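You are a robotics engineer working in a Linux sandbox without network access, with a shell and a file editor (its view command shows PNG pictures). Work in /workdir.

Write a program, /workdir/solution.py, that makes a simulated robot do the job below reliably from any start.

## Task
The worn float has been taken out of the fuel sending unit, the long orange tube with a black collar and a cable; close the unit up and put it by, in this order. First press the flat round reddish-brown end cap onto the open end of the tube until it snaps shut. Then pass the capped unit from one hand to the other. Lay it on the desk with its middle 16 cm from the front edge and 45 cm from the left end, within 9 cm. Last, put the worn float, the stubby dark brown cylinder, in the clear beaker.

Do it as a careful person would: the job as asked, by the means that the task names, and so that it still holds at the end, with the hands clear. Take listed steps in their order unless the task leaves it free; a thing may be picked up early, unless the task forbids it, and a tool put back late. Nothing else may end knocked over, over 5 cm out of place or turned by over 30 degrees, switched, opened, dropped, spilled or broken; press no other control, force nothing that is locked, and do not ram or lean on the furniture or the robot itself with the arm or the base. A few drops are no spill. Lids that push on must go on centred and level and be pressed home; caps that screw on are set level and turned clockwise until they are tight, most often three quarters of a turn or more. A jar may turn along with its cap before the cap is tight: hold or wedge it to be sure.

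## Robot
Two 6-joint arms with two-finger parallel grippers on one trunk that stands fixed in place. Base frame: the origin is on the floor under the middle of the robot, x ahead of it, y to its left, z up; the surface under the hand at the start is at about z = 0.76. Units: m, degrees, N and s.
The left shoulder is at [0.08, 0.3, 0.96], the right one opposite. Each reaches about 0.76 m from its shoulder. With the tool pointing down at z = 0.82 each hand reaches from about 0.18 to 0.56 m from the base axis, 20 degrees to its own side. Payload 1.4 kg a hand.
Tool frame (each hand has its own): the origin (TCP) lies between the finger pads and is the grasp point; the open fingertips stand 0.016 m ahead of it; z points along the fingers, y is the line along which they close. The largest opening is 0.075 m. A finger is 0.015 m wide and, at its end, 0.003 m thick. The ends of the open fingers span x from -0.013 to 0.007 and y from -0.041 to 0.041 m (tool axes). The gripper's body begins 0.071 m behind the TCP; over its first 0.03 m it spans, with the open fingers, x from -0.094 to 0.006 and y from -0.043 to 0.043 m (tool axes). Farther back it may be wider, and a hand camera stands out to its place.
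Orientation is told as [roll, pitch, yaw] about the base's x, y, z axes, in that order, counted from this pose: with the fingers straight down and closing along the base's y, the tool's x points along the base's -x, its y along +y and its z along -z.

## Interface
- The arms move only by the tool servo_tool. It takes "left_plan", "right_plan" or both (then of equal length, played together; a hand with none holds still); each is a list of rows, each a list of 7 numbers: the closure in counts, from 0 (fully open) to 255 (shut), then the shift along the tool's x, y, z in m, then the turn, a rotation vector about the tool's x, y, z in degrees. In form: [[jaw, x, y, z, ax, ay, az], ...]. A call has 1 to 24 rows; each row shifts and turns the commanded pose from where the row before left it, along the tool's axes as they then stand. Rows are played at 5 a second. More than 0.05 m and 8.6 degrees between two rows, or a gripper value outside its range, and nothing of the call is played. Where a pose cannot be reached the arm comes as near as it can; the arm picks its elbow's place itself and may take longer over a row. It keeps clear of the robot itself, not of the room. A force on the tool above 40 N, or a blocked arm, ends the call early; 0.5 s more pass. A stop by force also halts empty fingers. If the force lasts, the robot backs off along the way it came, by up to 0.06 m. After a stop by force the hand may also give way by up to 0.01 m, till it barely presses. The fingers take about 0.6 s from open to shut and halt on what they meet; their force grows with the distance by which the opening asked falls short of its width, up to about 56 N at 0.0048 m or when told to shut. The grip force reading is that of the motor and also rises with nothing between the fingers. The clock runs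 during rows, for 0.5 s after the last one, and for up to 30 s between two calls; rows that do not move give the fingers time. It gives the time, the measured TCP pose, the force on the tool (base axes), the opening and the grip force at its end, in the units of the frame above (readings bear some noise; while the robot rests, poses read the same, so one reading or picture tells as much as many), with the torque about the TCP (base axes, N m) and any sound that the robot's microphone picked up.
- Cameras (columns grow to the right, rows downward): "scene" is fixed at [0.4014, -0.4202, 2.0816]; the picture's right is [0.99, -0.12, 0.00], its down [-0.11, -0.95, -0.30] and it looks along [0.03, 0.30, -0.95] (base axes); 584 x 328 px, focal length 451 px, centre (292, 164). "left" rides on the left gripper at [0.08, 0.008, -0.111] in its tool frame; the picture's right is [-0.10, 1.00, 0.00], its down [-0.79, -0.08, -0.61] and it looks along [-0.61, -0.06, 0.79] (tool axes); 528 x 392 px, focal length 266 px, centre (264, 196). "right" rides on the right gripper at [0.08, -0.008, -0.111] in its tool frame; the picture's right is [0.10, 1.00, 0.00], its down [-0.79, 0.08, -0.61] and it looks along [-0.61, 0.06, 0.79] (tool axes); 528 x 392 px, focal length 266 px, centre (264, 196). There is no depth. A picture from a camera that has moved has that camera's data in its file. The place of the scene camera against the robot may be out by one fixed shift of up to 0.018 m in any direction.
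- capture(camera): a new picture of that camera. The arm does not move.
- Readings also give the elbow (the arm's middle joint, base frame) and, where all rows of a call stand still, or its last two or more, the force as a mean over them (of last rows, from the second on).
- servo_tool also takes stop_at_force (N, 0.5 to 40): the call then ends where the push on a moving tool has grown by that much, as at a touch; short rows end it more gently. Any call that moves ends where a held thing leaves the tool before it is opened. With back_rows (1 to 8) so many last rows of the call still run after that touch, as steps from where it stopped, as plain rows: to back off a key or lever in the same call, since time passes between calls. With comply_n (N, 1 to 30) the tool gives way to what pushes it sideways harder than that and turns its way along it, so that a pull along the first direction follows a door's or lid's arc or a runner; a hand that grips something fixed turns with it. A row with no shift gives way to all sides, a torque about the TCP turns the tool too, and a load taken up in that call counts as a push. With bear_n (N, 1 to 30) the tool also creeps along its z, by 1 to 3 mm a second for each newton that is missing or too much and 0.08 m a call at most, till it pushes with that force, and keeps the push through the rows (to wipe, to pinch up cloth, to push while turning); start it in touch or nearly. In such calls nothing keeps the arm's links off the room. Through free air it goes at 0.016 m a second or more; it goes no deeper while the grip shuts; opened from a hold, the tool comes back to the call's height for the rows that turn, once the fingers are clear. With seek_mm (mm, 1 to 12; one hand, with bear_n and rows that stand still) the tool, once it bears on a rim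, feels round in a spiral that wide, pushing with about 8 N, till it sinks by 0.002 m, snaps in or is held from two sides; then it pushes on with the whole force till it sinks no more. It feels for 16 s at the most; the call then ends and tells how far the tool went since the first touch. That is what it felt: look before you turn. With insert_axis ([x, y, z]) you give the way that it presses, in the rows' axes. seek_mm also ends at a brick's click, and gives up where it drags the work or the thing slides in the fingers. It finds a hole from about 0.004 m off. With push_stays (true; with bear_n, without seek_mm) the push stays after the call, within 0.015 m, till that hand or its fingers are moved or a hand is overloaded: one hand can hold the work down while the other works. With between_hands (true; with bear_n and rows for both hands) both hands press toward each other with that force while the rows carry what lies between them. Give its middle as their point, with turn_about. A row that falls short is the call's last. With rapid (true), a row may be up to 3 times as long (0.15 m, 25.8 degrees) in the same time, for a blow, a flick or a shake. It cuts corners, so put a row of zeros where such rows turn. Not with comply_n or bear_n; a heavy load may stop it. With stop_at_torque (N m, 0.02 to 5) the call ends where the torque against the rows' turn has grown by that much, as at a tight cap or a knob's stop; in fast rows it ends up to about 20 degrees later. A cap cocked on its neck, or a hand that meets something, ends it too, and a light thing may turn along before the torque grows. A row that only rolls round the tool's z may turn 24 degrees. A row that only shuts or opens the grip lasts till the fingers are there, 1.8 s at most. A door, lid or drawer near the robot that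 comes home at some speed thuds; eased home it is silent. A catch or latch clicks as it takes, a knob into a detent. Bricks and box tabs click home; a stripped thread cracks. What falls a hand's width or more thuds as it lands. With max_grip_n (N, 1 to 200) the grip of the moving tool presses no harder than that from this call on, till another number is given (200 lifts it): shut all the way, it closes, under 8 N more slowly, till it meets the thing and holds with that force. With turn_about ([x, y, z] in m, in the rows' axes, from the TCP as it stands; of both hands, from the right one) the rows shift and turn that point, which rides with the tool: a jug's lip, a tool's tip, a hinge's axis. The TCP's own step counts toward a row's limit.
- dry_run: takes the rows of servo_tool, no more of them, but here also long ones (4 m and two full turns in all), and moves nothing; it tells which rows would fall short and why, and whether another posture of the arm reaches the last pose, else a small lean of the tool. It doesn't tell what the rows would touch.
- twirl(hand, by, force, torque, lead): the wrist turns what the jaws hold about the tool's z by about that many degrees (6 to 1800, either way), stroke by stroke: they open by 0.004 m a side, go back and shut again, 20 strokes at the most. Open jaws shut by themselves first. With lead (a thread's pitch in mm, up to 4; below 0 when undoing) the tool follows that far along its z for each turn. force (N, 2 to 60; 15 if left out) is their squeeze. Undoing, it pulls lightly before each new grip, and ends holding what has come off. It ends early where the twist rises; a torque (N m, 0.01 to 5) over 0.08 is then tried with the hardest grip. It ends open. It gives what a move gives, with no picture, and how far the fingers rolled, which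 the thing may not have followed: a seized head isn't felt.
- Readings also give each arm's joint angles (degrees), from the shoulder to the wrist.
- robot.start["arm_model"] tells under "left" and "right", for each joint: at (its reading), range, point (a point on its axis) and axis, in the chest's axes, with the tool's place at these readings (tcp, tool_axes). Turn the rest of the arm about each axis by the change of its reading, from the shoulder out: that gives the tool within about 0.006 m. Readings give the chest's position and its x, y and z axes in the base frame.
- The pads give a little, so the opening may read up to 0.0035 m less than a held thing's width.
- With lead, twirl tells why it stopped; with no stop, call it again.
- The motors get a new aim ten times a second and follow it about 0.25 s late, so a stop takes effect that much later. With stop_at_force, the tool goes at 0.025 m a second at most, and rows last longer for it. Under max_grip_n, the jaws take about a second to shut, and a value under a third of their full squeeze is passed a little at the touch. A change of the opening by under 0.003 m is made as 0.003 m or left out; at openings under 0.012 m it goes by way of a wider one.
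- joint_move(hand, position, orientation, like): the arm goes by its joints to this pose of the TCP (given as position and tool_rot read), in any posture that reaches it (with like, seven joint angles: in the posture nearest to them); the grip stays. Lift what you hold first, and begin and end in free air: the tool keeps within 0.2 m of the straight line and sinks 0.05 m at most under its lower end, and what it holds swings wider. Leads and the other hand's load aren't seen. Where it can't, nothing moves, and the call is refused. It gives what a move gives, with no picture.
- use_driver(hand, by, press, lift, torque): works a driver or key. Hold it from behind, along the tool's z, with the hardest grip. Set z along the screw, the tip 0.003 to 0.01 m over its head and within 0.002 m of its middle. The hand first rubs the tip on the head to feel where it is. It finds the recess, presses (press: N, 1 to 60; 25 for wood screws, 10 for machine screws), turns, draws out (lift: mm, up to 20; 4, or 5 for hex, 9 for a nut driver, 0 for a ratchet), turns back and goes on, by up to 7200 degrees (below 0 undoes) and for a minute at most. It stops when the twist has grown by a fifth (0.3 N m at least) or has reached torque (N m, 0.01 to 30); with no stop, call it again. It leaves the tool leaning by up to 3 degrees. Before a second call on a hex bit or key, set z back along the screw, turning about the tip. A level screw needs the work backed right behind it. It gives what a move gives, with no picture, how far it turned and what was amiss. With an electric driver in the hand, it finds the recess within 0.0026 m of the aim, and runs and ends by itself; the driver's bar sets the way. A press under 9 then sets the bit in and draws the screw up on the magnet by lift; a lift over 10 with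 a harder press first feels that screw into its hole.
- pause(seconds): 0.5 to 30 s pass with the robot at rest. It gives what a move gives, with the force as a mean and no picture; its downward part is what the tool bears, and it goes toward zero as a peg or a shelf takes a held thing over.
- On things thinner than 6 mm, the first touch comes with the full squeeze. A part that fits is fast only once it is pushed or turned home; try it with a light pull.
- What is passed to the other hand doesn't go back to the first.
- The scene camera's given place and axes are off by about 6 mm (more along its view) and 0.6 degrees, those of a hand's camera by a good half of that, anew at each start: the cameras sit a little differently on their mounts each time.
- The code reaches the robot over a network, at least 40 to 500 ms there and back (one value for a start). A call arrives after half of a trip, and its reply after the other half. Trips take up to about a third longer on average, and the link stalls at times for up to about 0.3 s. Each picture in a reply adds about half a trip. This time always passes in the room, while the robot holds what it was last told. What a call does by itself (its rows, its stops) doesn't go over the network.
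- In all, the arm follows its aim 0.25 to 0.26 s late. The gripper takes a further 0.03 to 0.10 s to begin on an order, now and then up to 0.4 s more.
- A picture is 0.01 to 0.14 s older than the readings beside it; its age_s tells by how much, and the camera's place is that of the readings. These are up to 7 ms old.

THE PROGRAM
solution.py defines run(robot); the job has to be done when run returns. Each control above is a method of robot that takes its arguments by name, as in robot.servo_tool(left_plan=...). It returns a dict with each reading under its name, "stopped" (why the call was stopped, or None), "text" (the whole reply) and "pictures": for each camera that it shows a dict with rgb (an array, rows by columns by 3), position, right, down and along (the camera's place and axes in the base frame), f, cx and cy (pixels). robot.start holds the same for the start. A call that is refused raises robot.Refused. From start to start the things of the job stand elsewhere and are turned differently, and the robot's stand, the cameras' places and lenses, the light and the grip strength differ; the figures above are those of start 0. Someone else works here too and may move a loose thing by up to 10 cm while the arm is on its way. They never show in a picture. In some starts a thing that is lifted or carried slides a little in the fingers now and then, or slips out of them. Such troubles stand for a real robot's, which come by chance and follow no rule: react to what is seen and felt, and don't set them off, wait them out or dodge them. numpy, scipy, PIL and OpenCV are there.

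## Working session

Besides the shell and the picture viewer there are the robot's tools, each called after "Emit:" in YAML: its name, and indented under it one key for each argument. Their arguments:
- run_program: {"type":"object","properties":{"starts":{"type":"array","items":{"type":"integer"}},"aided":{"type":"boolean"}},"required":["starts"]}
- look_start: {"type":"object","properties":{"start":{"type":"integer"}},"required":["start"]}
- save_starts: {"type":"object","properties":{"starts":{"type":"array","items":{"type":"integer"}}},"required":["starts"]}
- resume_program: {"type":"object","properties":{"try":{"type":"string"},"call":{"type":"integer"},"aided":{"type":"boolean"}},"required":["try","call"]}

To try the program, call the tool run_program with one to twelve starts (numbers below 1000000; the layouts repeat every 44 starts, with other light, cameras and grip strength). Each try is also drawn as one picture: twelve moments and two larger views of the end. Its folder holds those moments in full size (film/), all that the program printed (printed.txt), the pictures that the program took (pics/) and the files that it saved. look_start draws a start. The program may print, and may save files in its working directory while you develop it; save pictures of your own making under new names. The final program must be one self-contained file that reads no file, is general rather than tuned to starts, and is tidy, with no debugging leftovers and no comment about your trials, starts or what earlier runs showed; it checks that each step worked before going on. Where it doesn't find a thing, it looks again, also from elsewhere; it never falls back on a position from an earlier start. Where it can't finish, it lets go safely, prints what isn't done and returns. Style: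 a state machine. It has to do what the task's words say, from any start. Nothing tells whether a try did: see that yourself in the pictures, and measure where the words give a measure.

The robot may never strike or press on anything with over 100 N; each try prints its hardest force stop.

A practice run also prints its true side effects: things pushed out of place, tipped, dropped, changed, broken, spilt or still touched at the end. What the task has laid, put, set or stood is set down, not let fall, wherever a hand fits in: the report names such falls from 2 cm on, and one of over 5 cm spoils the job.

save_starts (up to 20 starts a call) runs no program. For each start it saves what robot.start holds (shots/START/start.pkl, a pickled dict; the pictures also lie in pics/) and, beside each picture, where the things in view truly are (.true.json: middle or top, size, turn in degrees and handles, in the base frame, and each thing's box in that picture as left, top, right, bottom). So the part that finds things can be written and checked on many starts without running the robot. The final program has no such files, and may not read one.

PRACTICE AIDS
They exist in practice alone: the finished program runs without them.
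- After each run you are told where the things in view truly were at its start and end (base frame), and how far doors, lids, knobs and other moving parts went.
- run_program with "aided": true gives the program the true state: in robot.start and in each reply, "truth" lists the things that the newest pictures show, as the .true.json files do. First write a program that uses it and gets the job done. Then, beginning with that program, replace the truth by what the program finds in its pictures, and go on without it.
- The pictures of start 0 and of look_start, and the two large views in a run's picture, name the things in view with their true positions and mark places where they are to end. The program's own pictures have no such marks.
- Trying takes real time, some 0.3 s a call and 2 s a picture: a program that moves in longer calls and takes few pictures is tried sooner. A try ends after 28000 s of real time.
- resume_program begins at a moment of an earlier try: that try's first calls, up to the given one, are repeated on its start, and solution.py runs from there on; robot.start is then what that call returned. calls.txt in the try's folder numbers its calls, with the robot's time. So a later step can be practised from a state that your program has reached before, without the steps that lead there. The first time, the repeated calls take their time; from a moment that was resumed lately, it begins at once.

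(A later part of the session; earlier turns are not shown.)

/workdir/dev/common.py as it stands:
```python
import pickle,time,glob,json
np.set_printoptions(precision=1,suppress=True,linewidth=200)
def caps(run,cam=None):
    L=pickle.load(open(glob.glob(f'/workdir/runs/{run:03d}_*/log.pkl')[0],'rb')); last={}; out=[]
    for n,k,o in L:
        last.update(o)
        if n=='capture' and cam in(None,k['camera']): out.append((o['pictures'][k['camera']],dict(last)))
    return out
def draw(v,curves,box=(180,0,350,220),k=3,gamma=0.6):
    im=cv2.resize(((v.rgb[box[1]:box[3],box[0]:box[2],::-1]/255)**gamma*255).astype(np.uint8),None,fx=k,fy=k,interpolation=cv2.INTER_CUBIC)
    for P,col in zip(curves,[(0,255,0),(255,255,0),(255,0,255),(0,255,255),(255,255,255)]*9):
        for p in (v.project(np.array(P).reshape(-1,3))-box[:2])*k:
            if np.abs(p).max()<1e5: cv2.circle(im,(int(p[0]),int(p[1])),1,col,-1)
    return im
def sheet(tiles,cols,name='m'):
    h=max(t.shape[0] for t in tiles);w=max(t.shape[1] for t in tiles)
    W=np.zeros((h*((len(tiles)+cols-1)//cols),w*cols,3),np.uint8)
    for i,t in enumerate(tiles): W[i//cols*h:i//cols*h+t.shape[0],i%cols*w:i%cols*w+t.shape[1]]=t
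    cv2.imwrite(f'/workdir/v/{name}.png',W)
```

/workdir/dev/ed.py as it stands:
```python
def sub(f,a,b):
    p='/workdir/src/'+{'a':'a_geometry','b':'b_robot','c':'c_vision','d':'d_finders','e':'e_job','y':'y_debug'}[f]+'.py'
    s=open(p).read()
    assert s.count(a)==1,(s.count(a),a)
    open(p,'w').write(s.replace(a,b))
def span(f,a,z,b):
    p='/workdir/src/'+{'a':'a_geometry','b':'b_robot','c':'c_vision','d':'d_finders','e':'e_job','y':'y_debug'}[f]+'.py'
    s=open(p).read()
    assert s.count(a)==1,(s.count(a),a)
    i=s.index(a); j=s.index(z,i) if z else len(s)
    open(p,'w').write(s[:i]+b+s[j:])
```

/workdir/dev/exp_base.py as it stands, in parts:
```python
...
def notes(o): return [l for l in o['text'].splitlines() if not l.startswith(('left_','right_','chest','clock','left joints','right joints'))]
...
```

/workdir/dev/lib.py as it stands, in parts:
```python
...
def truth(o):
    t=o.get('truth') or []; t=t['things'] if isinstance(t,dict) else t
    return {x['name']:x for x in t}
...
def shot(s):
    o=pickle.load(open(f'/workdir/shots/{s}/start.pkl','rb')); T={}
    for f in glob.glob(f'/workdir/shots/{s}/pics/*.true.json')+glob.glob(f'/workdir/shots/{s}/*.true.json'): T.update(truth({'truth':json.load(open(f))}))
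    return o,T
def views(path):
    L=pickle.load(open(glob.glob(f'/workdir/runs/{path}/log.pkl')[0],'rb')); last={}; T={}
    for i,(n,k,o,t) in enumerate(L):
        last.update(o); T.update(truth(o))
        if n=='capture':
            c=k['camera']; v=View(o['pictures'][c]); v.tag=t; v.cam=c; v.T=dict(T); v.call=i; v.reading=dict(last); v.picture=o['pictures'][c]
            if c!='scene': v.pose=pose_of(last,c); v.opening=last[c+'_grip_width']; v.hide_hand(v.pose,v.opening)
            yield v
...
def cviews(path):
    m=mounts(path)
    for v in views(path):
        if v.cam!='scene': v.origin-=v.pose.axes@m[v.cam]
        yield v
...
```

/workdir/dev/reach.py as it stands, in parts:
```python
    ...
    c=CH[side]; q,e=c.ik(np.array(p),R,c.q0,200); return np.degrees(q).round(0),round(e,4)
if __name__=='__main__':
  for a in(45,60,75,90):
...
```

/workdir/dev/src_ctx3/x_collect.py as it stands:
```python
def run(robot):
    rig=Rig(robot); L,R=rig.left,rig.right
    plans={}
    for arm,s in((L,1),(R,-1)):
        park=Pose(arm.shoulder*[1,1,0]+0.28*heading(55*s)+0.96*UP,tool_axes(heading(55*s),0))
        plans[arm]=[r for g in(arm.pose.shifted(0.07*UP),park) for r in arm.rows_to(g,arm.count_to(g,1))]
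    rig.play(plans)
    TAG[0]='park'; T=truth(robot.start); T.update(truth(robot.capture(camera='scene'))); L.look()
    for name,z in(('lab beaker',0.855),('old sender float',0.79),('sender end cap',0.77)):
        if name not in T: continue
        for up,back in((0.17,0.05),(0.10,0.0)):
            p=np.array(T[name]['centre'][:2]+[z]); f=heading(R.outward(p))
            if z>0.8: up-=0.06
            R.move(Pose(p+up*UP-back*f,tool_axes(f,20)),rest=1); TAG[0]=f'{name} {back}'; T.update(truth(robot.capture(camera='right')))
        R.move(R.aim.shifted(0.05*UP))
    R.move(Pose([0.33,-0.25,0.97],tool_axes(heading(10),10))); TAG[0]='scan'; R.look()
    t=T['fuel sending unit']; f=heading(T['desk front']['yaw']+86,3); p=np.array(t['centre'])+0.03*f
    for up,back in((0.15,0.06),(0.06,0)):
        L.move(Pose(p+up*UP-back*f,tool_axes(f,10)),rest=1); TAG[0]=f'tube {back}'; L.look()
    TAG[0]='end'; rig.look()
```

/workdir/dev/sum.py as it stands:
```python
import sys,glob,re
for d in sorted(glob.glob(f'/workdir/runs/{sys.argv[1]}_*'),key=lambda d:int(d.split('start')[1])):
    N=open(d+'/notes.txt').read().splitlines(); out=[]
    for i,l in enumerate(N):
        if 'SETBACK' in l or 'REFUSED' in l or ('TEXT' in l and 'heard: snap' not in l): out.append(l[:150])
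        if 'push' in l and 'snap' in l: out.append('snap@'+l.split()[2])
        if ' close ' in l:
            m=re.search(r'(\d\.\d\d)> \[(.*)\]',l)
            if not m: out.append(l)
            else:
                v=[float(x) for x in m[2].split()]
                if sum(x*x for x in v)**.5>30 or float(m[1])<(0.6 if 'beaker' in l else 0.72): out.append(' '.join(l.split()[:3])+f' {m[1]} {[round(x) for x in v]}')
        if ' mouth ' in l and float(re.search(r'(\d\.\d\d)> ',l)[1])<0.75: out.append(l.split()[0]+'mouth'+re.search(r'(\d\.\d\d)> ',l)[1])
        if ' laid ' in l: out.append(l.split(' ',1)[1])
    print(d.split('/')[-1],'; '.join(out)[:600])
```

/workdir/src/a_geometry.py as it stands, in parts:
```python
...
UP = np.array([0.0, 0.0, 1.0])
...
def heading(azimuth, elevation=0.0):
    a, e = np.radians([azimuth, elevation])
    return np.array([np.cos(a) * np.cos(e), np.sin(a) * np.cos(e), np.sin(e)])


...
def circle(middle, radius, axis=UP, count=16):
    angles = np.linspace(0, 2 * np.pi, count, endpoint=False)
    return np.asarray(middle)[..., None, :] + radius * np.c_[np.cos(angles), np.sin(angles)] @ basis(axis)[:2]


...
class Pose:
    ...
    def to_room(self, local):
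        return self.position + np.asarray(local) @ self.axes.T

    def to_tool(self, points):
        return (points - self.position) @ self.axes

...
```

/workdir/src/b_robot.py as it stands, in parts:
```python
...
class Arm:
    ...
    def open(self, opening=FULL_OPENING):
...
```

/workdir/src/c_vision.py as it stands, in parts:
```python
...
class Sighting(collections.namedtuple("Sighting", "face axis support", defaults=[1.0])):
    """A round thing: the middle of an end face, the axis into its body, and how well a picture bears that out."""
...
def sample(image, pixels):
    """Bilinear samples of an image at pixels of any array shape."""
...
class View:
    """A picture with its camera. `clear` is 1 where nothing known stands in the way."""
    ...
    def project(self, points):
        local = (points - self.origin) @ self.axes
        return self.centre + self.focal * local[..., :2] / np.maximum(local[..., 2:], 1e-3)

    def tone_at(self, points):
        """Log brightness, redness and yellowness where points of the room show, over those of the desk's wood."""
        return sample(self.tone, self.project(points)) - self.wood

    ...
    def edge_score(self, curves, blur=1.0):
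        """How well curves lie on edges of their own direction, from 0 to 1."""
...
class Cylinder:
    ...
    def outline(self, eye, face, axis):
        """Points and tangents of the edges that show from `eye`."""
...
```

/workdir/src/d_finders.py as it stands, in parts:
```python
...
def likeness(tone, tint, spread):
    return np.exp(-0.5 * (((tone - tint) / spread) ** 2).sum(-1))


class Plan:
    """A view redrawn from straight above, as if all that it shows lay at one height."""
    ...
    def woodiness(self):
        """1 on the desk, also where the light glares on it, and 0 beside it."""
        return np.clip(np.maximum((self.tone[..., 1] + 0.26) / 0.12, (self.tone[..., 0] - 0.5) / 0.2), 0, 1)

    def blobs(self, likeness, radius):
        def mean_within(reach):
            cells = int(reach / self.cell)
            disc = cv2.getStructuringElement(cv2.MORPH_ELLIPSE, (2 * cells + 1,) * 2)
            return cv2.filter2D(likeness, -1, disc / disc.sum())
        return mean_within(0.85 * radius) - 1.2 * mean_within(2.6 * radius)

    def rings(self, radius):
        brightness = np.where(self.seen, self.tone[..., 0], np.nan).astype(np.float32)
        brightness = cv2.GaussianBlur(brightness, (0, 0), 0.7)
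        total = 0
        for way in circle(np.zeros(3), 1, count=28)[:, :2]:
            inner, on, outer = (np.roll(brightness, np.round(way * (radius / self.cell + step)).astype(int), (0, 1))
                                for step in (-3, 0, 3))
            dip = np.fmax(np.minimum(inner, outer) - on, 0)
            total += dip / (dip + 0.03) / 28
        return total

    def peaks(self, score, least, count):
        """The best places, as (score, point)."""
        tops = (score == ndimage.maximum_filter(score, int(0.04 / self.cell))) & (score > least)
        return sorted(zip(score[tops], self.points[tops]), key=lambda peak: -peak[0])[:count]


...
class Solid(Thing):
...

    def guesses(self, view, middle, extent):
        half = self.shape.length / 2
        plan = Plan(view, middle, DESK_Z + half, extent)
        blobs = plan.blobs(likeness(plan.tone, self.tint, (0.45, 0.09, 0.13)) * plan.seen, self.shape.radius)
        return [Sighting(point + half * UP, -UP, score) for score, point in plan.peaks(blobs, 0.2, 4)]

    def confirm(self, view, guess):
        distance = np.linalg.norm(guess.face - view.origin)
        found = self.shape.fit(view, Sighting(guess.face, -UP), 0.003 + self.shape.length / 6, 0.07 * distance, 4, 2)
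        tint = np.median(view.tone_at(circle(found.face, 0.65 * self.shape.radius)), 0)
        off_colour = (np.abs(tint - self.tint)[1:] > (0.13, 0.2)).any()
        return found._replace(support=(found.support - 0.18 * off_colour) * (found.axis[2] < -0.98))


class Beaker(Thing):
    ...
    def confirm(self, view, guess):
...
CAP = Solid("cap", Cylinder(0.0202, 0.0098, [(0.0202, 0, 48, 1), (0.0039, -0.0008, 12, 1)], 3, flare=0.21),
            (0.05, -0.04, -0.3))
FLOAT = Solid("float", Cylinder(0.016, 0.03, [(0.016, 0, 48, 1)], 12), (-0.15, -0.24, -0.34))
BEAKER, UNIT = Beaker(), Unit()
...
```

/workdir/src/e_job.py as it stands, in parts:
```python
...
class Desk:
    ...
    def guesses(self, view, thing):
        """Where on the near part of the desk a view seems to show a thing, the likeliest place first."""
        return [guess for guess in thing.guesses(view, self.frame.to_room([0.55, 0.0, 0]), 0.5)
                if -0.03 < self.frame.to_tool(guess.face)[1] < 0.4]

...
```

```bash
cd /workdir && python3 dev/sum.py 036; python3 dev/sum.py 037
```

```text
036_start22 snap@18; laid [-14.2 6.9 31.1]; laid [-14. 6.9 31. ]
037_start23 [74] SETBACK the cap did not snap shut; [109] SETBACK the cap did not snap shut; [122]mouth0.71; snap@15; laid [-2.8 -1.9 36. ]; laid [-2.9 -1.9 36.1]
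037_start24 snap@15; laid [-3.9 45.6 35. ]; [103] close float None None; [107] close float None None; [111] close float None None; [115] close float None None; [117] close float None None; laid [-4. 45.7 35.1]
037_start25 [51]mouth0.69; [70] SETBACK the cap did not snap shut; snap@21; laid [ -6.4 -25.2 32.4]; laid [ -6.1 -25. 32.8]
037_start26 [28] close unit 0.91 [-18, 18, -24]; snap@18; laid [17.1 -3.2 31.2]; [101] close float None None; [105] close float None None; [109] close float None None; laid [17.1 -3.3 31.6]
037_start27 [72] SETBACK the cap did not snap shut; snap@15; laid [-6. 5.1 33.3]; laid [-13.2 5.2 33.3]
037_start28 [12] close cap None None; [16] close cap None None; [18] close cap 0.92 [93, 141, 10]; snap@15; laid [ 2.4 9. 33.5]; [112] close float None None; [116] close float None None; [118] close float None None; [122] close float 0.95 [-42, 126, -18]; laid [ 7.5 10.4 36.6]
037_start29 snap@18; laid [-1.6 20.9 31.2]; laid [-1.5 20.9 31. ]
037_start30 [43]mouth0.73; [68] SETBACK the cap did not snap shut; [98] SETBACK the cap did not snap shut; snap@15; laid [-0.1 27.4 30.1]; laid [ 0.1 27.3 30. ]
037_start31 [10] close cap None None; [14] close cap None None; [16] close cap 0.86 [-28, -13, -4]; [59]mouth0.55; [78] SETBACK the cap did not snap shut; snap@15; laid [17. 3.9 32.5]; laid [16.9 3.9 32.6]
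037_start32 snap@18; laid [-2.1 20.4 30.7]; laid [-2.1 20.4 30.8]
037_start33 [49]mouth0.73; [71] SETBACK the cap did not snap shut; [101] SETBACK the cap did not snap shut; snap@15; laid [-12.7 0.8 32.2]; laid [-12.8 0.9 32.1]
037_start34 snap@18; laid [-5.1 18.9 30.4]; laid [-5.1 18.9 30.5]
```

```bash
cd /workdir && python3 dev/show.py 4 100 0 430 260 0.9 037_start24:103,107,115,117 037_start26:101,109 037_start28:12,16,112,118 037_start31:10,14; for s in 24 26 28 31; do grep -E 'scan (float|cap)|close (float|cap)' runs/037_start$s/notes.txt | cut -c1-80 | sed -E 's/ \[-0. -0. -1.\]//' | tr '\n' ';'; echo; done
```

```text
[7] scan cap <[441.9 9.4 769.8] 0.33>;[7] scan float <[443.9 -0.6 790. ] 0.38>;[11] close cap <[441.3 -6.3 768. ] [-0.035 -0.024 -0.999] 0.75> [ -0.6 -15.7 -1.;[13] close cap <[442.6 -3.4 768.2] [-0.029 -0.029 -0.999] 0.79> [1.3 2.9 0.2];[15] close cap <[443.3 -2. 768.6] [-0.025 -0.033 -0.999] 0.84> [0.7 1.4 0.4];[103] close float None None;[107] close float None None;[111] close float None None;[115] close float None None;[117] close float None None;[121] close float <[ 352.1 -106. 778.3] [ 0.02 0.035 -0.999] 0.91> [ 8.2 0.6 -11;[123] close float <[ 352.7 -104.9 781.5] [ 0.025 0.021 -0.999] 0.83> [0.6 1.1 3.;[125] close float <[ 351.5 -102.2 783. ] [ 0.015 0.026 -1. ] 0.83> [-1.2 2.7 1.5;[147] scan float <[439.9 195.4 790. ] 0.48>;
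[7] scan cap <[466.7 -15.2 769.8] 0.51>;[7] scan float <[ 564.7 -243.2 790. ] 0.44>;[10] close cap <[459.7 8. 776.6] [ 0.023 0.035 -0.999] 0.86> [-7.1 23.3 6.8];[12] close cap <[457.4 7.4 775. ] [ 0.03 0.03 -0.999] 0.89> [-2.2 -0.7 -1.6];[14] close cap <[455.9 6.3 774.2] [ 0.026 0.036 -0.999] 0.91> [-1.5 -1.1 -0.7];[25] scan float <[ 562.7 -241.2 790. ] 0.48>;[96] scan float <[ 562.7 -241.2 790. ] 0.44>;[101] close float None None;[105] close float None None;[109] close float None None;[113] close float <[ 362.9 -140.7 791.8] [ 0.07 0.057 -0.996] 0.96> [-11.8 -1.5 ;[115] close float <[ 360.8 -141.7 790.6] [ 0.073 0.054 -0.996] 0.99> [-2.2 -1. -;[117] close float <[ 359. -142.9 790.6] [ 0.076 0.066 -0.995] 0.79> [-1.7 -1.2 0;[142] scan float <[ 562.7 -241.2 790. ] 0.45>;
[9] scan cap <[ 353.6 -310.1 769.8] 0.26>;[9] scan float <[429.6 227.9 790. ] 0.38>;[12] close cap None None;[16] close cap None None;[18] close cap <[437. -52.7 779.8] [ 0.048 -0.006 -0.999] 0.92> [ 93.4 141.4 10.;[21] close cap <[433.8 -46.4 774.9] [ 0.038 0.025 -0.999] 0.88> [-3.2 6.3 -4.9];[23] close cap <[429.7 -45.6 772.7] [ 0.048 0.018 -0.999] 0.82> [-4.1 0.8 -2.2];[25] close cap <[427.6 -45.8 773. ] [ 0.044 0.006 -0.999] 0.88> [-2. -0.2 0.3];[34] scan float <[431.6 227.9 790. ] 0.42>;[109] scan float <[429.6 207.9 790. ] 0.30>;[112] close float None None;[116] close float None None;[118] close float None None;[122] close float <[ 387.4 -162.3 772.5] [ 0.016 0.028 -0.999] 0.95> [-42.2 125.;[125] close float <[ 394.7 -167.4 790.5] [ 0.091 0.023 -0.996] 0.97> [ 7.3 -5.2 ;[127] close float <[ 391.4 -168.1 790.2] [ 0.091 0.023 -0.996] 0.88> [-3.3 -0.7 ;[129] close float <[ 389.6 -167.1 789.8] [ 0.087 0.022 -0.996] 0.92> [-1.8 1. -0;[153] scan float <[429.6 207.9 790. ] 0.30>;
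[7] scan cap <[ 679.4 -247.5 769.8] 0.36>;[7] scan float <[ 537.4 -135.5 790. ] 0.51>;[10] close cap None None;[14] close cap None None;[16] close cap <[475.7 -62.7 765.9] [-0.023 0.004 -1. ] 0.86> [-27.7 -13.2 -3.9];[18] close cap <[477.2 -59.4 765.9] [-0.015 -0.011 -1. ] 0.88> [ 1.5 3.3 -0. ];[20] close cap <[477.9 -58.1 766.9] [-0.031 -0.012 -0.999] 0.88> [0.7 1.3 1. ];[32] scan float <[ 537.4 -137.5 790. ] 0.49>;[137] scan float <[ 539.4 -135.5 790. ] 0.49>;[140] close float <[ 516.7 -141.9 781.2] [ 0.01 0.024 -1. ] 0.94> [-22.8 -6.4 -8;[142] close float <[ 518.2 -141. 783.4] [ 0.024 0.028 -0.999] 0.88> [1.5 0.9 2.2;[144] close float <[ 517.7 -141.4 786.9] [ 0.039 0.041 -0.998] 0.82> [-0.5 -0.5 ;[171] scan float <[ 607.4 -221.5 790. ] 0.38>;
```

View /workdir/v/m.png

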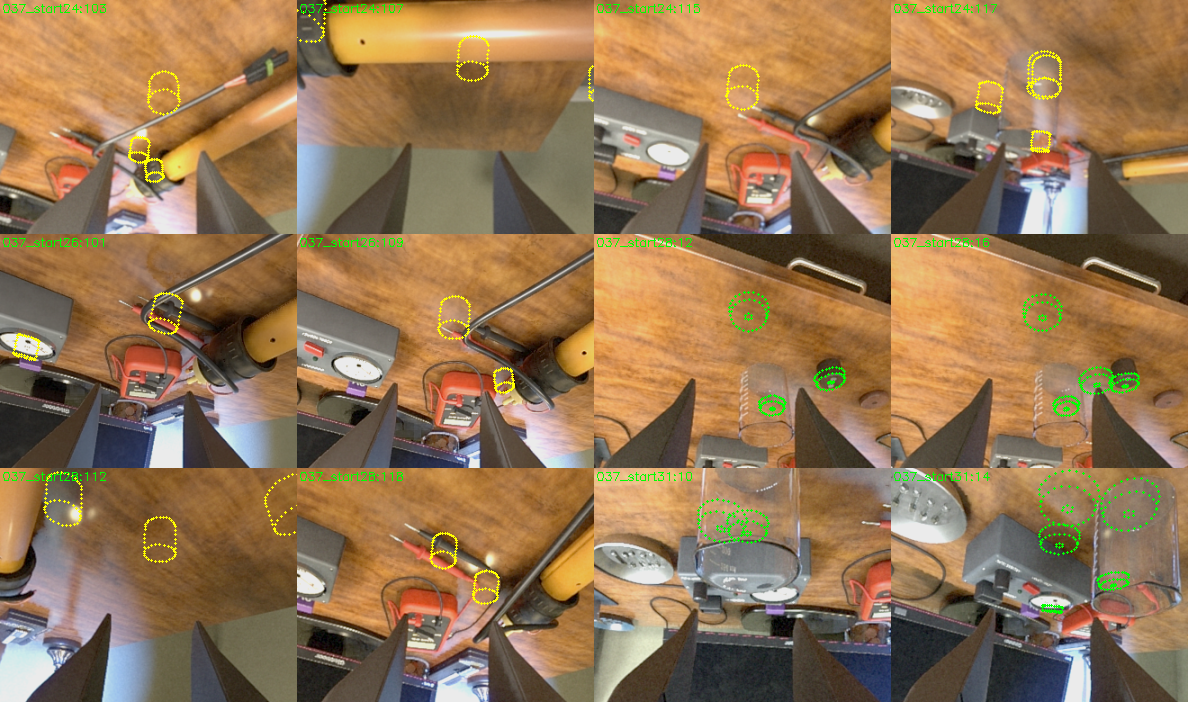

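```bash
cd /workdir && cat > dev/sv.py <<'E'
exec(open('/workdir/dev/lib.py').read())
import sys
T=[]
for r in sys.argv[1:]:
    v=[v for v in views(r) if v.cam=='scene'][1]
    pl=Plan(v,np.array([0.5,-0.08,0]),0.77,0.3,0.0015)
    im=sample(v.rgb,v.project(pl.points))[::-1,::-1,::-1][40:-40]
    T.append(np.clip(im*1.3,0,255).astype(np.uint8)); print(r,v.origin,v.wood)
cv2.imwrite('/workdir/v/m.png',np.vstack([np.hstack(T[i:i+2]) for i in range(0,len(T),2)]))
E
python3 dev/sv.py 037_start24 037_start26 037_start28 037_start31
```

```text
037_start24 [0.634 0.119 1.752] [4.346 0.428 0.518]
037_start26 [0.348 0.051 1.772] [4.25  0.451 0.541]
037_start28 [0.597 0.164 1.73 ] [4.212 0.451 0.537]
037_start31 [0.321 0.248 1.714] [4.272 0.389 0.48 ]
```

View /workdir/v/m.png

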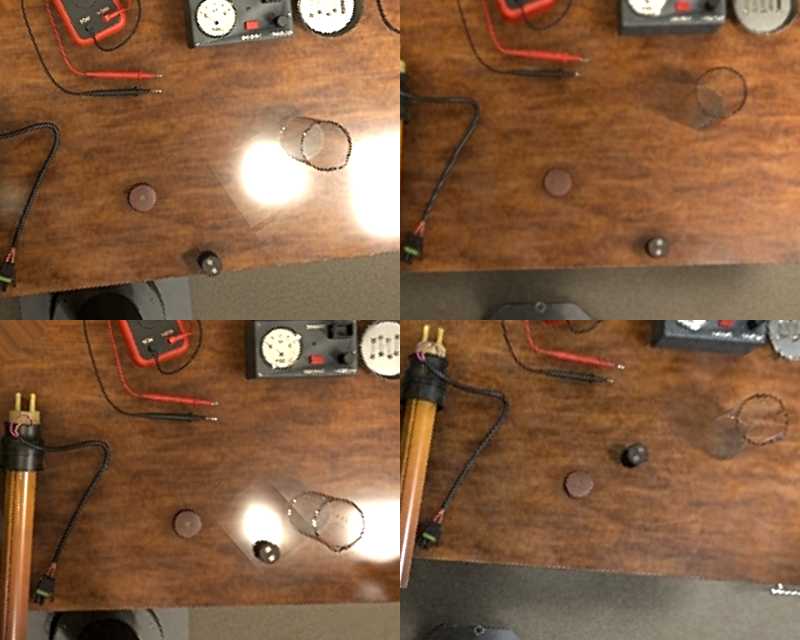

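Emit:
save_starts:
  starts: [100,101,102,103,104,105,106,107,108,110,111,112,113,114,115,116,117,118,119,120]

```text
shots/100: start.pkl, pics/000_scene.true.json, pics/000_right.true.json, pics/000_left.true.json
shots/101: start.pkl, pics/000_scene.true.json, pics/000_right.true.json, pics/000_left.true.json
shots/102: start.pkl, pics/000_scene.true.json, pics/000_right.true.json, pics/000_left.true.json
shots/103: start.pkl, pics/000_scene.true.json, pics/000_right.true.json, pics/000_left.true.json
shots/104: start.pkl, pics/000_scene.true.json, pics/000_right.true.json, pics/000_left.true.json
shots/105: start.pkl, pics/000_scene.true.json, pics/000_right.true.json, pics/000_left.true.json
shots/106: start.pkl, pics/000_scene.true.json, pics/000_right.true.json, pics/000_left.true.json
shots/107: start.pkl, pics/000_scene.true.json, pics/000_right.true.json, pics/000_left.true.json
shots/108: start.pkl, pics/000_scene.true.json, pics/000_right.true.json, pics/000_left.true.json
shots/110: start.pkl, pics/000_scene.true.json, pics/000_right.true.json, pics/000_left.true.json
shots/111: start.pkl, pics/000_scene.true.json, pics/000_right.true.json, pics/000_left.true.json
shots/112: start.pkl, pics/000_scene.true.json, pics/000_right.true.json, pics/000_left.true.json
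shots/113: start.pkl, pics/000_scene.true.json, pics/000_right.true.json, pics/000_left.true.json
shots/114: start.pkl, pics/000_scene.true.json, pics/000_right.true.json, pics/000_left.true.json
shots/115: start.pkl, pics/000_scene.true.json, pics/000_right.true.json, pics/000_left.true.json
shots/116: start.pkl, pics/000_scene.true.json, pics/000_right.true.json, pics/000_left.true.json
shots/117: start.pkl, pics/000_scene.true.json, pics/000_right.true.json, pics/000_left.true.json
shots/118: start.pkl, pics/000_scene.true.json, pics/000_right.true.json, pics/000_left.true.json
shots/119: start.pkl, pics/000_scene.true.json, pics/000_right.true.json, pics/000_left.true.json
shots/120: start.pkl, pics/000_scene.true.json, pics/000_right.true.json, pics/000_left.true.json
```

Emit:
save_starts:
  starts: [121,122,123,124,125,126,127,128,129,130,131,132,133,134,135,136,137,138,139,140]

```text
shots/121: start.pkl, pics/000_scene.true.json, pics/000_right.true.json, pics/000_left.true.json
shots/122: start.pkl, pics/000_scene.true.json, pics/000_right.true.json, pics/000_left.true.json
shots/123: start.pkl, pics/000_scene.true.json, pics/000_right.true.json, pics/000_left.true.json
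shots/124: start.pkl, pics/000_scene.true.json, pics/000_right.true.json, pics/000_left.true.json
shots/125: start.pkl, pics/000_scene.true.json, pics/000_right.true.json, pics/000_left.true.json
shots/126: start.pkl, pics/000_scene.true.json, pics/000_right.true.json, pics/000_left.true.json
shots/127: start.pkl, pics/000_scene.true.json, pics/000_right.true.json, pics/000_left.true.json
shots/128: start.pkl, pics/000_scene.true.json, pics/000_right.true.json, pics/000_left.true.json
shots/129: start.pkl, pics/000_scene.true.json, pics/000_right.true.json, pics/000_left.true.json
shots/130: start.pkl, pics/000_scene.true.json, pics/000_right.true.json, pics/000_left.true.json
shots/131: start.pkl, pics/000_scene.true.json, pics/000_right.true.json, pics/000_left.true.json
shots/132: start.pkl, pics/000_scene.true.json, pics/000_right.true.json, pics/000_left.true.json
shots/133: start.pkl, pics/000_scene.true.json, pics/000_right.true.json, pics/000_left.true.json
shots/134: start.pkl, pics/000_scene.true.json, pics/000_right.true.json, pics/000_left.true.json
shots/135: start.pkl, pics/000_scene.true.json, pics/000_right.true.json, pics/000_left.true.json
shots/136: start.pkl, pics/000_scene.true.json, pics/000_right.true.json, pics/000_left.true.json
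shots/137: start.pkl, pics/000_scene.true.json, pics/000_right.true.json, pics/000_left.true.json
shots/138: start.pkl, pics/000_scene.true.json, pics/000_right.true.json, pics/000_left.true.json
shots/139: start.pkl, pics/000_scene.true.json, pics/000_right.true.json, pics/000_left.true.json
shots/140: start.pkl, pics/000_scene.true.json, pics/000_right.true.json, pics/000_left.true.json
```

Emit:
save_starts:
  starts: [141,142,143,144,145,146,147,148,149,150,151,152,154,155,156,157,158,159,160,161]

```text
shots/141: start.pkl, pics/000_scene.true.json, pics/000_right.true.json, pics/000_left.true.json
shots/142: start.pkl, pics/000_scene.true.json, pics/000_right.true.json, pics/000_left.true.json
shots/143: start.pkl, pics/000_scene.true.json, pics/000_right.true.json, pics/000_left.true.json
shots/144: start.pkl, pics/000_scene.true.json, pics/000_right.true.json, pics/000_left.true.json
shots/145: start.pkl, pics/000_scene.true.json, pics/000_right.true.json, pics/000_left.true.json
shots/146: start.pkl, pics/000_scene.true.json, pics/000_right.true.json, pics/000_left.true.json
shots/147: start.pkl, pics/000_scene.true.json, pics/000_right.true.json, pics/000_left.true.json
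shots/148: start.pkl, pics/000_scene.true.json, pics/000_right.true.json, pics/000_left.true.json
shots/149: start.pkl, pics/000_scene.true.json, pics/000_right.true.json, pics/000_left.true.json
shots/150: start.pkl, pics/000_scene.true.json, pics/000_right.true.json, pics/000_left.true.json
shots/151: start.pkl, pics/000_scene.true.json, pics/000_right.true.json, pics/000_left.true.json
shots/152: start.pkl, pics/000_scene.true.json, pics/000_right.true.json, pics/000_left.true.json
shots/154: start.pkl, pics/000_scene.true.json, pics/000_right.true.json, pics/000_left.true.json
shots/155: start.pkl, pics/000_scene.true.json, pics/000_right.true.json, pics/000_left.true.json
shots/156: start.pkl, pics/000_scene.true.json, pics/000_right.true.json, pics/000_left.true.json
shots/157: start.pkl, pics/000_scene.true.json, pics/000_right.true.json, pics/000_left.true.json
shots/158: start.pkl, pics/000_scene.true.json, pics/000_right.true.json, pics/000_left.true.json
shots/159: start.pkl, pics/000_scene.true.json, pics/000_right.true.json, pics/000_left.true.json
shots/160: start.pkl, pics/000_scene.true.json, pics/000_right.true.json, pics/000_left.true.json
shots/161: start.pkl, pics/000_scene.true.json, pics/000_right.true.json, pics/000_left.true.json
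```

```bash
cd /workdir && nproc && cat > dev/sc.py <<'E'
exec(open('/workdir/dev/lib.py').read())
def dataset():
    if os.path.exists('/workdir/v/sc.pkl'): return pickle.load(open('/workdir/v/sc.pkl','rb'))
    LAY={}; D={}
    for s in sorted(map(int,os.listdir('/workdir/shots'))):
        o,T=shot(s); LAY.setdefault(s%44,{}).update(T)
        vis=truth({'truth':json.load(open(f'/workdir/shots/{s}/pics/000_scene.true.json'))})
        D[s]=(o['pictures']['scene'],set(vis))
    for d in sorted(glob.glob('/workdir/runs/0[23]*_start*')):
        if not os.path.exists(d+'/log.pkl'): continue
        L=pickle.load(open(d+'/log.pkl','rb')); c=[o for n,k,o,t in L if n=='capture' and k['camera']=='scene' and t=='survey']
        s=int(d.split('start')[1])
        if c: D[s]=(c[-1]['pictures']['scene'],set(LAY[s%44]))
    R=[(s,p,vis,LAY[s%44]) for s,(p,vis) in D.items()]
    pickle.dump(R,open('/workdir/v/sc.pkl','wb')); return R
def frame_of(T):
    if 'desk front' in T: d=T['desk front']; top=np.array(d.get('top') or d.get('centre')); w=d['yaw']
    else: d=T['sender end cap']; w=d['yaw']; top=np.array(d['centre'])+0.25*heading(w)
    c=top-0.8*heading(w)-0.132*heading(w+90); c[2]=0.76
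    return Pose(c,np.column_stack([heading(w),heading(w+90),UP]))
NAMES={'sender end cap':CAP,'old sender float':FLOAT,'lab beaker':BEAKER}
def rank(item):
    s,p,vis,T=item; v=View(p); F=frame_of(T); out=[]
    for n,th in NAMES.items():
        if n not in vis: continue
        G=[g for g in th.guesses(v,F.to_room([0.55,0,0]),0.5) if -0.03<F.to_tool(g.face)[1]<0.4]
        ok=[np.linalg.norm((g.face-T[n]['centre'])[:2])<0.045 for g in G]
        r=ok.index(True) if any(ok) else 9
        out.append((s,th.name,r,G[r].support if r<9 else 0,max([g.support for g,o in zip(G,ok) if not o],default=0),G[r] if r<9 else None))
    return out
if __name__=='__main__':
    import multiprocessing as mp,time
    t=time.time()
    with mp.Pool() as P: R=sum(P.map(rank,dataset()),[])
    for n in('cap','float','beaker'):
        X=[r for r in R if r[1]==n]; print(n,len(X),'bad',[(r[0],r[2]) for r in X if r[2]],'true',np.percentile([r[3] for r in X],[2,10,50]),'false',np.percentile([r[4] for r in X],[50,90,98]))
    pickle.dump([r[:5]+(tuple(r[5]) if r[5] else None,) for r in R],open('/workdir/v/rank.pkl','wb')); print(time.time()-t)
E
python3 -c "
exec(open('/workdir/dev/lib.py').read()); print([ (k,v) for k,v in shot(0)[1].items() if 'desk' in k])"; OMP_NUM_THREADS=1 python3 dev/sc.py
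```

```text
2
[('desk front', {'name': 'desk front', 'top': [0.438, -0.315, 0.76], 'size': [1.5, 0.24], 'yaw': -97.0})]Traceback (most recent call last):
  File "/workdir/dev/sc.py", line 34, in <module>
    with mp.Pool() as P: R=sum(P.map(rank,dataset()),[])
                                          ~~~~~~~^^
  File "/workdir/dev/sc.py", line 11, in dataset
    L=pickle.load(open(d+'/log.pkl','rb')); c=[o for n,k,o,t in L if n=='capture' and k['camera']=='scene' and t=='survey']
                                                     ^^^^^^^
ValueError: not enough values to unpack (expected 4, got 3)
```

```bash
cd /workdir && sed -i "s#runs/0\[23\]\*_start\*')):#runs/0*_start*')):\n        if int(d.split('/')[-1][:3])<24: continue#" dev/sc.py && OMP_NUM_THREADS=1 python3 dev/sc.py
```

```text
cap 119 bad [(28, 9), (31, 1), (38, 9), (39, 1), (40, 1), (48, 1), (55, 9), (58, 1), (102, 9), (108, 9), (111, 9), (112, 2), (116, 9), (118, 2), (126, 3), (128, 1), (131, 1), (132, 9), (133, 9), (137, 9), (139, 1), (152, 9), (154, 1), (156, 1), (161, 2)] true [0.    0.245 0.464] false [0.345 0.396 0.416]
float 121 bad [(6, 2), (24, 9), (26, 1), (28, 3), (30, 1), (36, 1), (37, 9), (38, 9), (39, 9), (50, 2), (51, 1), (52, 1), (53, 1), (56, 1), (59, 2), (102, 1), (103, 1), (108, 2), (111, 9), (116, 2), (117, 1), (118, 1), (119, 2), (121, 1), (125, 1), (126, 1), (127, 3), (131, 2), (132, 9), (133, 1), (137, 1), (138, 9), (139, 9), (140, 1), (152, 3), (157, 2), (161, 1)] true [0.    0.306 0.457] false [0.384 0.496 0.554]
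beaker 121 bad [(44, 9), (47, 9), (103, 1), (113, 9), (117, 1), (122, 2), (129, 9), (134, 9), (135, 9), (146, 3), (147, 9), (161, 1)] true [0.    0.494 0.829] false [0.482 0.537 0.592]
17.17883825302124
```

```bash
cd /workdir && cat > dev/sc2.py <<'E'
__name__='x'; exec(open('/workdir/dev/sc.py').read())
rows=[]
for n,th in list(NAMES.items()):
    S=[];T_=[]
    bad={r[0] for r in pickle.load(open('/workdir/v/rank.pkl','rb')) if r[1]==th.name and r[2]}
    for s,p,vis,T in dataset():
        if n not in vis: continue
        v=View(p); c=np.array(T[n]['centre']); c[2]=th.level
        if th is not BEAKER:
            g=Plan(v,c,th.level,0.035,0.0012).points.reshape(-1,3)
            e=v.edge_score(th.shape.outline(v.origin,g,np.broadcast_to(-UP,g.shape)),0.6); c=g[e.argmax()]
            S.append(np.r_[e.max(),np.median(v.tone_at(circle(c,0.6*th.shape.radius)),0)])
        if s in bad:
            u=v.project(c); im=cv2.getRectSubPix(v.rgb,(44,44),tuple(map(float,u)))[...,::-1]
            im=cv2.resize(np.clip(im*1.3,0,255).astype(np.uint8),(88,88),interpolation=cv2.INTER_CUBIC); cv2.putText(im,str(s),(1,10),0,0.35,(0,255,0)); T_.append(im)
    if S: print(n,np.percentile(S,[2,10,50,90,98],axis=0).T,np.corrcoef(np.array(S)[:,1:].T),sep='\n')
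    T_+=[np.zeros((88,88,3),np.uint8)]*(-len(T_)%13); rows+=[np.hstack(T_[i:i+13]) for i in range(0,len(T_),13)]
cv2.imwrite('/workdir/v/m.png',np.vstack(rows))
E
python3 dev/sc2.py
```

```text
sender end cap
[[ 0.574  0.611  0.653  0.701  0.724]
 [-0.421 -0.237  0.037  0.208  0.254]
 [-0.164 -0.127 -0.08  -0.059 -0.051]
 [-0.339 -0.33  -0.3   -0.273 -0.253]]
[[ 1.    -0.447 -0.577]
 [-0.447  1.     0.323]
 [-0.577  0.323  1.   ]]
old sender float
[[ 0.584  0.638  0.705  0.751  0.772]
 [-0.703 -0.515 -0.048  0.183  0.289]
 [-0.318 -0.308 -0.286 -0.262 -0.241]
 [-0.419 -0.401 -0.376 -0.324 -0.28 ]]
[[ 1.    -0.709 -0.609]
 [-0.709  1.     0.696]
 [-0.609  0.696  1.   ]]
```

View /workdir/v/m.png

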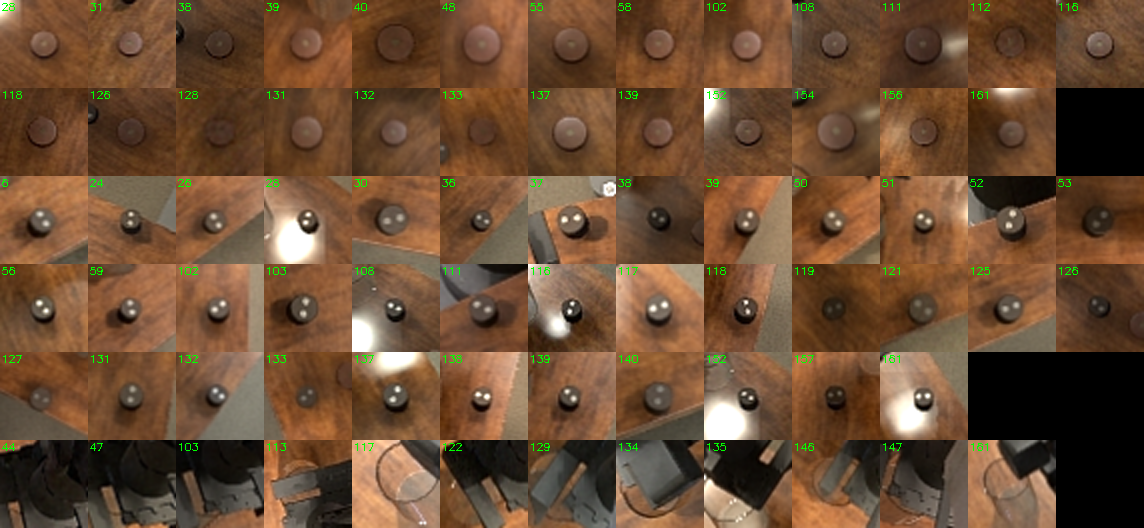

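```bash
cd /workdir && cp src/d_finders.py v/d_old.py && python3 - <<'E'
exec(open('dev/ed.py').read())
span('d','''    def guesses(self, view, middle, extent):
        half = self''','''    def confirm(self, view, guess):
        distance''','''    def guesses(self, view, middle, extent):
        plan = Plan(view, middle, self.level, extent, 0.0016)
        tinted = likeness(plan.tone, self.tint, (0.7, 0.09, 0.13)) * plan.seen
        blobs = plan.blobs(tinted, self.shape.radius)
        cells = blobs > max(np.sort(blobs, None)[-6000], 0)
        blur = round(max(0.6, 0.0012 * view.focal / np.linalg.norm(middle - view.origin)), 1)
        score = 0.35 * plan.mean_within(tinted, 0.85 * self.shape.radius)
        if cells.any():
            outlines = self.shape.outline(view.origin, plan.points[cells], np.tile(-UP, (cells.sum(), 1)))
            score[cells] += view.edge_score(outlines, blur)
        return [Sighting(point, -UP, merit) for merit, point in plan.peaks(score, 0.5, 4)]

''')
span('d','''    def blobs(self, likeness, radius):''','''    def rings''','''    def mean_within(self, values, reach):
        disc = cv2.getStructuringElement(cv2.MORPH_ELLIPSE, (2 * int(reach / self.cell) + 1,) * 2)
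        return cv2.filter2D(values, -1, disc / disc.sum())

    def blobs(self, values, radius):
        return self.mean_within(values, 0.85 * radius) - 1.2 * self.mean_within(values, 2.6 * radius)

''')
sub('d','(0.05, -0.04, -0.3))','(0.05, -0.06, -0.3))')
sub('d','(-0.15, -0.24, -0.34))','(-0.15, -0.265, -0.355))')
E
OMP_NUM_THREADS=1 python3 dev/sc.py
```

```text
cap 119 bad [(116, 9)] true [0.753 0.845 0.93 ] false [0.556 0.603 0.641]
float 121 bad [(24, 1), (132, 2)] true [0.823 0.882 0.969] false [0.728 0.817 0.859]
beaker 121 bad [(44, 9), (47, 9), (103, 1), (113, 9), (117, 1), (122, 2), (129, 9), (134, 9), (135, 9), (146, 3), (147, 9), (161, 1)] true [0.    0.494 0.829] false [0.482 0.537 0.592]
35.36972427368164
```

```bash
cd /workdir && cat > dev/cg.py <<'E'
exec(open('/workdir/dev/lib.py').read())
import re,sys,time
if len(sys.argv)>1: exec(open('/workdir/v/d_old.py').read())
rng=np.random.default_rng(1); C=collections.Counter(); bad=[]
t=time.time()
for d in sorted(glob.glob('/workdir/runs/027_*')+glob.glob('/workdir/runs/037_*')):
    r=d.split('/')[-1]; V={v.call:v for v in cviews(r)}
    for l in open(d+'/notes.txt'):
        m=re.match(r'\[(\d+)\] close (cap|float) <\[(.*?)\]',l)
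        if not m: continue
        v=V[int(m[1])]; th={'cap':CAP,'float':FLOAT}[m[2]]; p=np.array(m[3].split(),float)/1e3
        G=th.guesses(v,p+0.06*heading(rng.uniform(0,360)),0.17)
        ok=[np.linalg.norm(v.project(g.face)-v.project(p))<0.008*v.focal/np.linalg.norm(p-v.origin) for g in G]
        k=ok.index(True) if any(ok) else 9; C[m[2],round(float(np.linalg.norm(p-v.origin))/0.05),k]+=1
        if k==9: bad.append(f'{r}:{m[1]}')
print(sorted(C.items()),bad,time.time()-t)
E
python3 dev/cg.py & python3 dev/cg.py old > v/o.txt; wait; echo old; cat v/o.txt
```

```text
[(('cap', 3, 0), 23), (('cap', 4, 0), 31), (('cap', 5, 0), 5), (('cap', 6, 0), 25), (('cap', 7, 0), 1), (('float', 3, 0), 23), (('float', 4, 0), 23), (('float', 5, 0), 2), (('float', 6, 0), 21), (('float', 8, 0), 1)] [] 32.26574778556824
old
[(('cap', 3, 0), 22), (('cap', 3, 9), 1), (('cap', 4, 0), 20), (('cap', 4, 1), 10), (('cap', 4, 2), 1), (('cap', 5, 0), 5), (('cap', 6, 0), 25), (('cap', 7, 0), 1), (('float', 3, 0), 7), (('float', 3, 2), 1), (('float', 3, 9), 15), (('float', 4, 0), 8), (('float', 4, 1), 1), (('float', 4, 9), 14), (('float', 5, 0), 1), (('float', 5, 9), 1), (('float', 6, 0), 3), (('float', 6, 9), 18), (('float', 8, 9), 1)] ['027_start10:120', '027_start10:122', '027_start10:124', '027_start11:133', '027_start11:135', '027_start11:137', '027_start12:102', '027_start13:101', '027_start13:103', '027_start13:105', '027_start14:134', '027_start14:138', '027_start15:108', '027_start15:110', '027_start16:107', '027_start16:109', '027_start16:111', '027_start18:105', '027_start18:107', '027_start20:106', '027_start20:108', '027_start21:26', '027_start9:174', '027_start9:176', '027_start9:178', '037_start23:169', '037_start24:121', '037_start25:132', '037_start26:115', '037_start26:117',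 '037_start27:129', '037_start27:131', '037_start27:133', '037_start28:122', '037_start28:125', '037_start28:129', '037_start29:103', '037_start30:162', '037_start31:140', '037_start31:142', '037_start31:144', '037_start32:105', '037_start32:107', '037_start32:109', '037_start33:161', '037_start33:163', '037_start33:165', '037_start34:105', '037_start34:107', '037_start34:109'] 15.016952753067017
```

```bash
cd /workdir && cat > dev/sc3.py <<'E'
__name__='x'; exec(open('/workdir/dev/sc.py').read())
R=pickle.load(open('/workdir/v/rank.pkl','rb')); top=[r[0] for r in sorted([r for r in R if r[1]=='float'],key=lambda r:r[3]-r[4])[:13]]
D={d[0]:d for d in dataset()}; T_=[]
for s in top:
    s,p,vis,T=D[s]; v=View(p); F=frame_of(T)
    G=[g for g in FLOAT.guesses(v,F.to_room([0.55,0,0]),0.5) if -0.03<F.to_tool(g.face)[1]<0.4 and np.linalg.norm((g.face-T['old sender float']['centre'])[:2])>0.045]
    u=v.project(G[0].face); im=cv2.getRectSubPix(v.rgb,(44,44),tuple(map(float,u)))[...,::-1]
    im=cv2.resize(np.clip(im*1.3,0,255).astype(np.uint8),(88,88),interpolation=cv2.INTER_CUBIC); cv2.putText(im,f'{s} {G[0].support:.2f}',(1,10),0,0.35,(0,255,0)); T_.append(im)
cv2.imwrite('/workdir/v/m.png',np.hstack(T_))
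s,p,vis,T=D[116]; v=View(p); c=np.array(T['sender end cap']['centre']); print(v.wood,CAP.guesses(v,c,0.1),c); pl=Plan(v,c,0.77,0.06,0.012); print(pl.tone[...,1].round(2)[3:7],pl.tone[...,2].round(2)[3:7],sep='\n')
E
python3 dev/sc3.py
```

```text
[4.193 0.375 0.457] [Sighting(face=array([ 0.431, -0.048,  0.77 ]), axis=array([-0., -0., -1.]), support=np.float64(0.7028093848248524))] [ 0.427 -0.055  0.765]
[[ 0.03 -0.03 -0.03 -0.04 -0.06 -0.07 -0.06 -0.09 -0.06 -0.04]
 [ 0.05 -0.04 -0.06 -0.05 -0.08 -0.17 -0.12 -0.07 -0.05 -0.02]
 [-0.06 -0.03 -0.05 -0.05 -0.22 -0.19 -0.16 -0.04 -0.05 -0.04]
 [-0.08 -0.11 -0.07 -0.07 -0.2  -0.2  -0.11  0.02 -0.02 -0.01]]
[[ 0.05 -0.03 -0.07 -0.15 -0.17 -0.13 -0.09 -0.09 -0.07 -0.05]
 [ 0.06 -0.07 -0.09 -0.13 -0.17 -0.32 -0.28 -0.16 -0.07 -0.05]
 [-0.06 -0.11 -0.11 -0.15 -0.35 -0.32 -0.31 -0.2  -0.12 -0.05]
 [-0.17 -0.18 -0.14 -0.15 -0.34 -0.33 -0.32 -0.15 -0.11 -0.05]]
```

View /workdir/v/m.png

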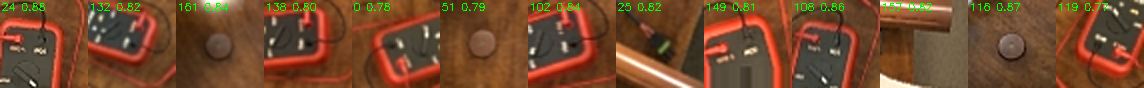

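```bash
cd /workdir && python3 - <<'E'
exec(open('dev/ed.py').read())
sub('d','(0.7, 0.09, 0.13)','(0.7, 0.11, 0.11)')
sub('d','''        score = 0.35 * plan.mean_within(tinted, 0.85 * self.shape.radius)
''','''        score = 0.35 * plan.mean_within(tinted, 0.85 * self.radius) + 0.2 * cv2.blur(plan.woodiness(), (41, 41))
''')
sub('d','plan.peaks(score, 0.5, 4)','plan.peaks(score, 0.7, 4)')
sub('d','(0.05, -0.06, -0.3))','(0.05, -0.07, -0.3))')
E
OMP_NUM_THREADS=1 python3 dev/sc.py | head -2; python3 dev/cg.py
```

```text
cap 119 bad [] true [1.002 1.068 1.144] false [0.716 0.789 0.833]
float 121 bad [(24, 2), (39, 1), (51, 1), (132, 2), (161, 1)] true [0.968 1.033 1.131] false [0.918 1.007 1.047]
[(('cap', 3, 0), 23), (('cap', 4, 0), 31), (('cap', 5, 0), 5), (('cap', 6, 0), 25), (('cap', 7, 0), 1), (('float', 3, 0), 23), (('float', 4, 0), 23), (('float', 5, 0), 2), (('float', 6, 0), 21), (('float', 8, 0), 1)] [] 32.595207929611206
```

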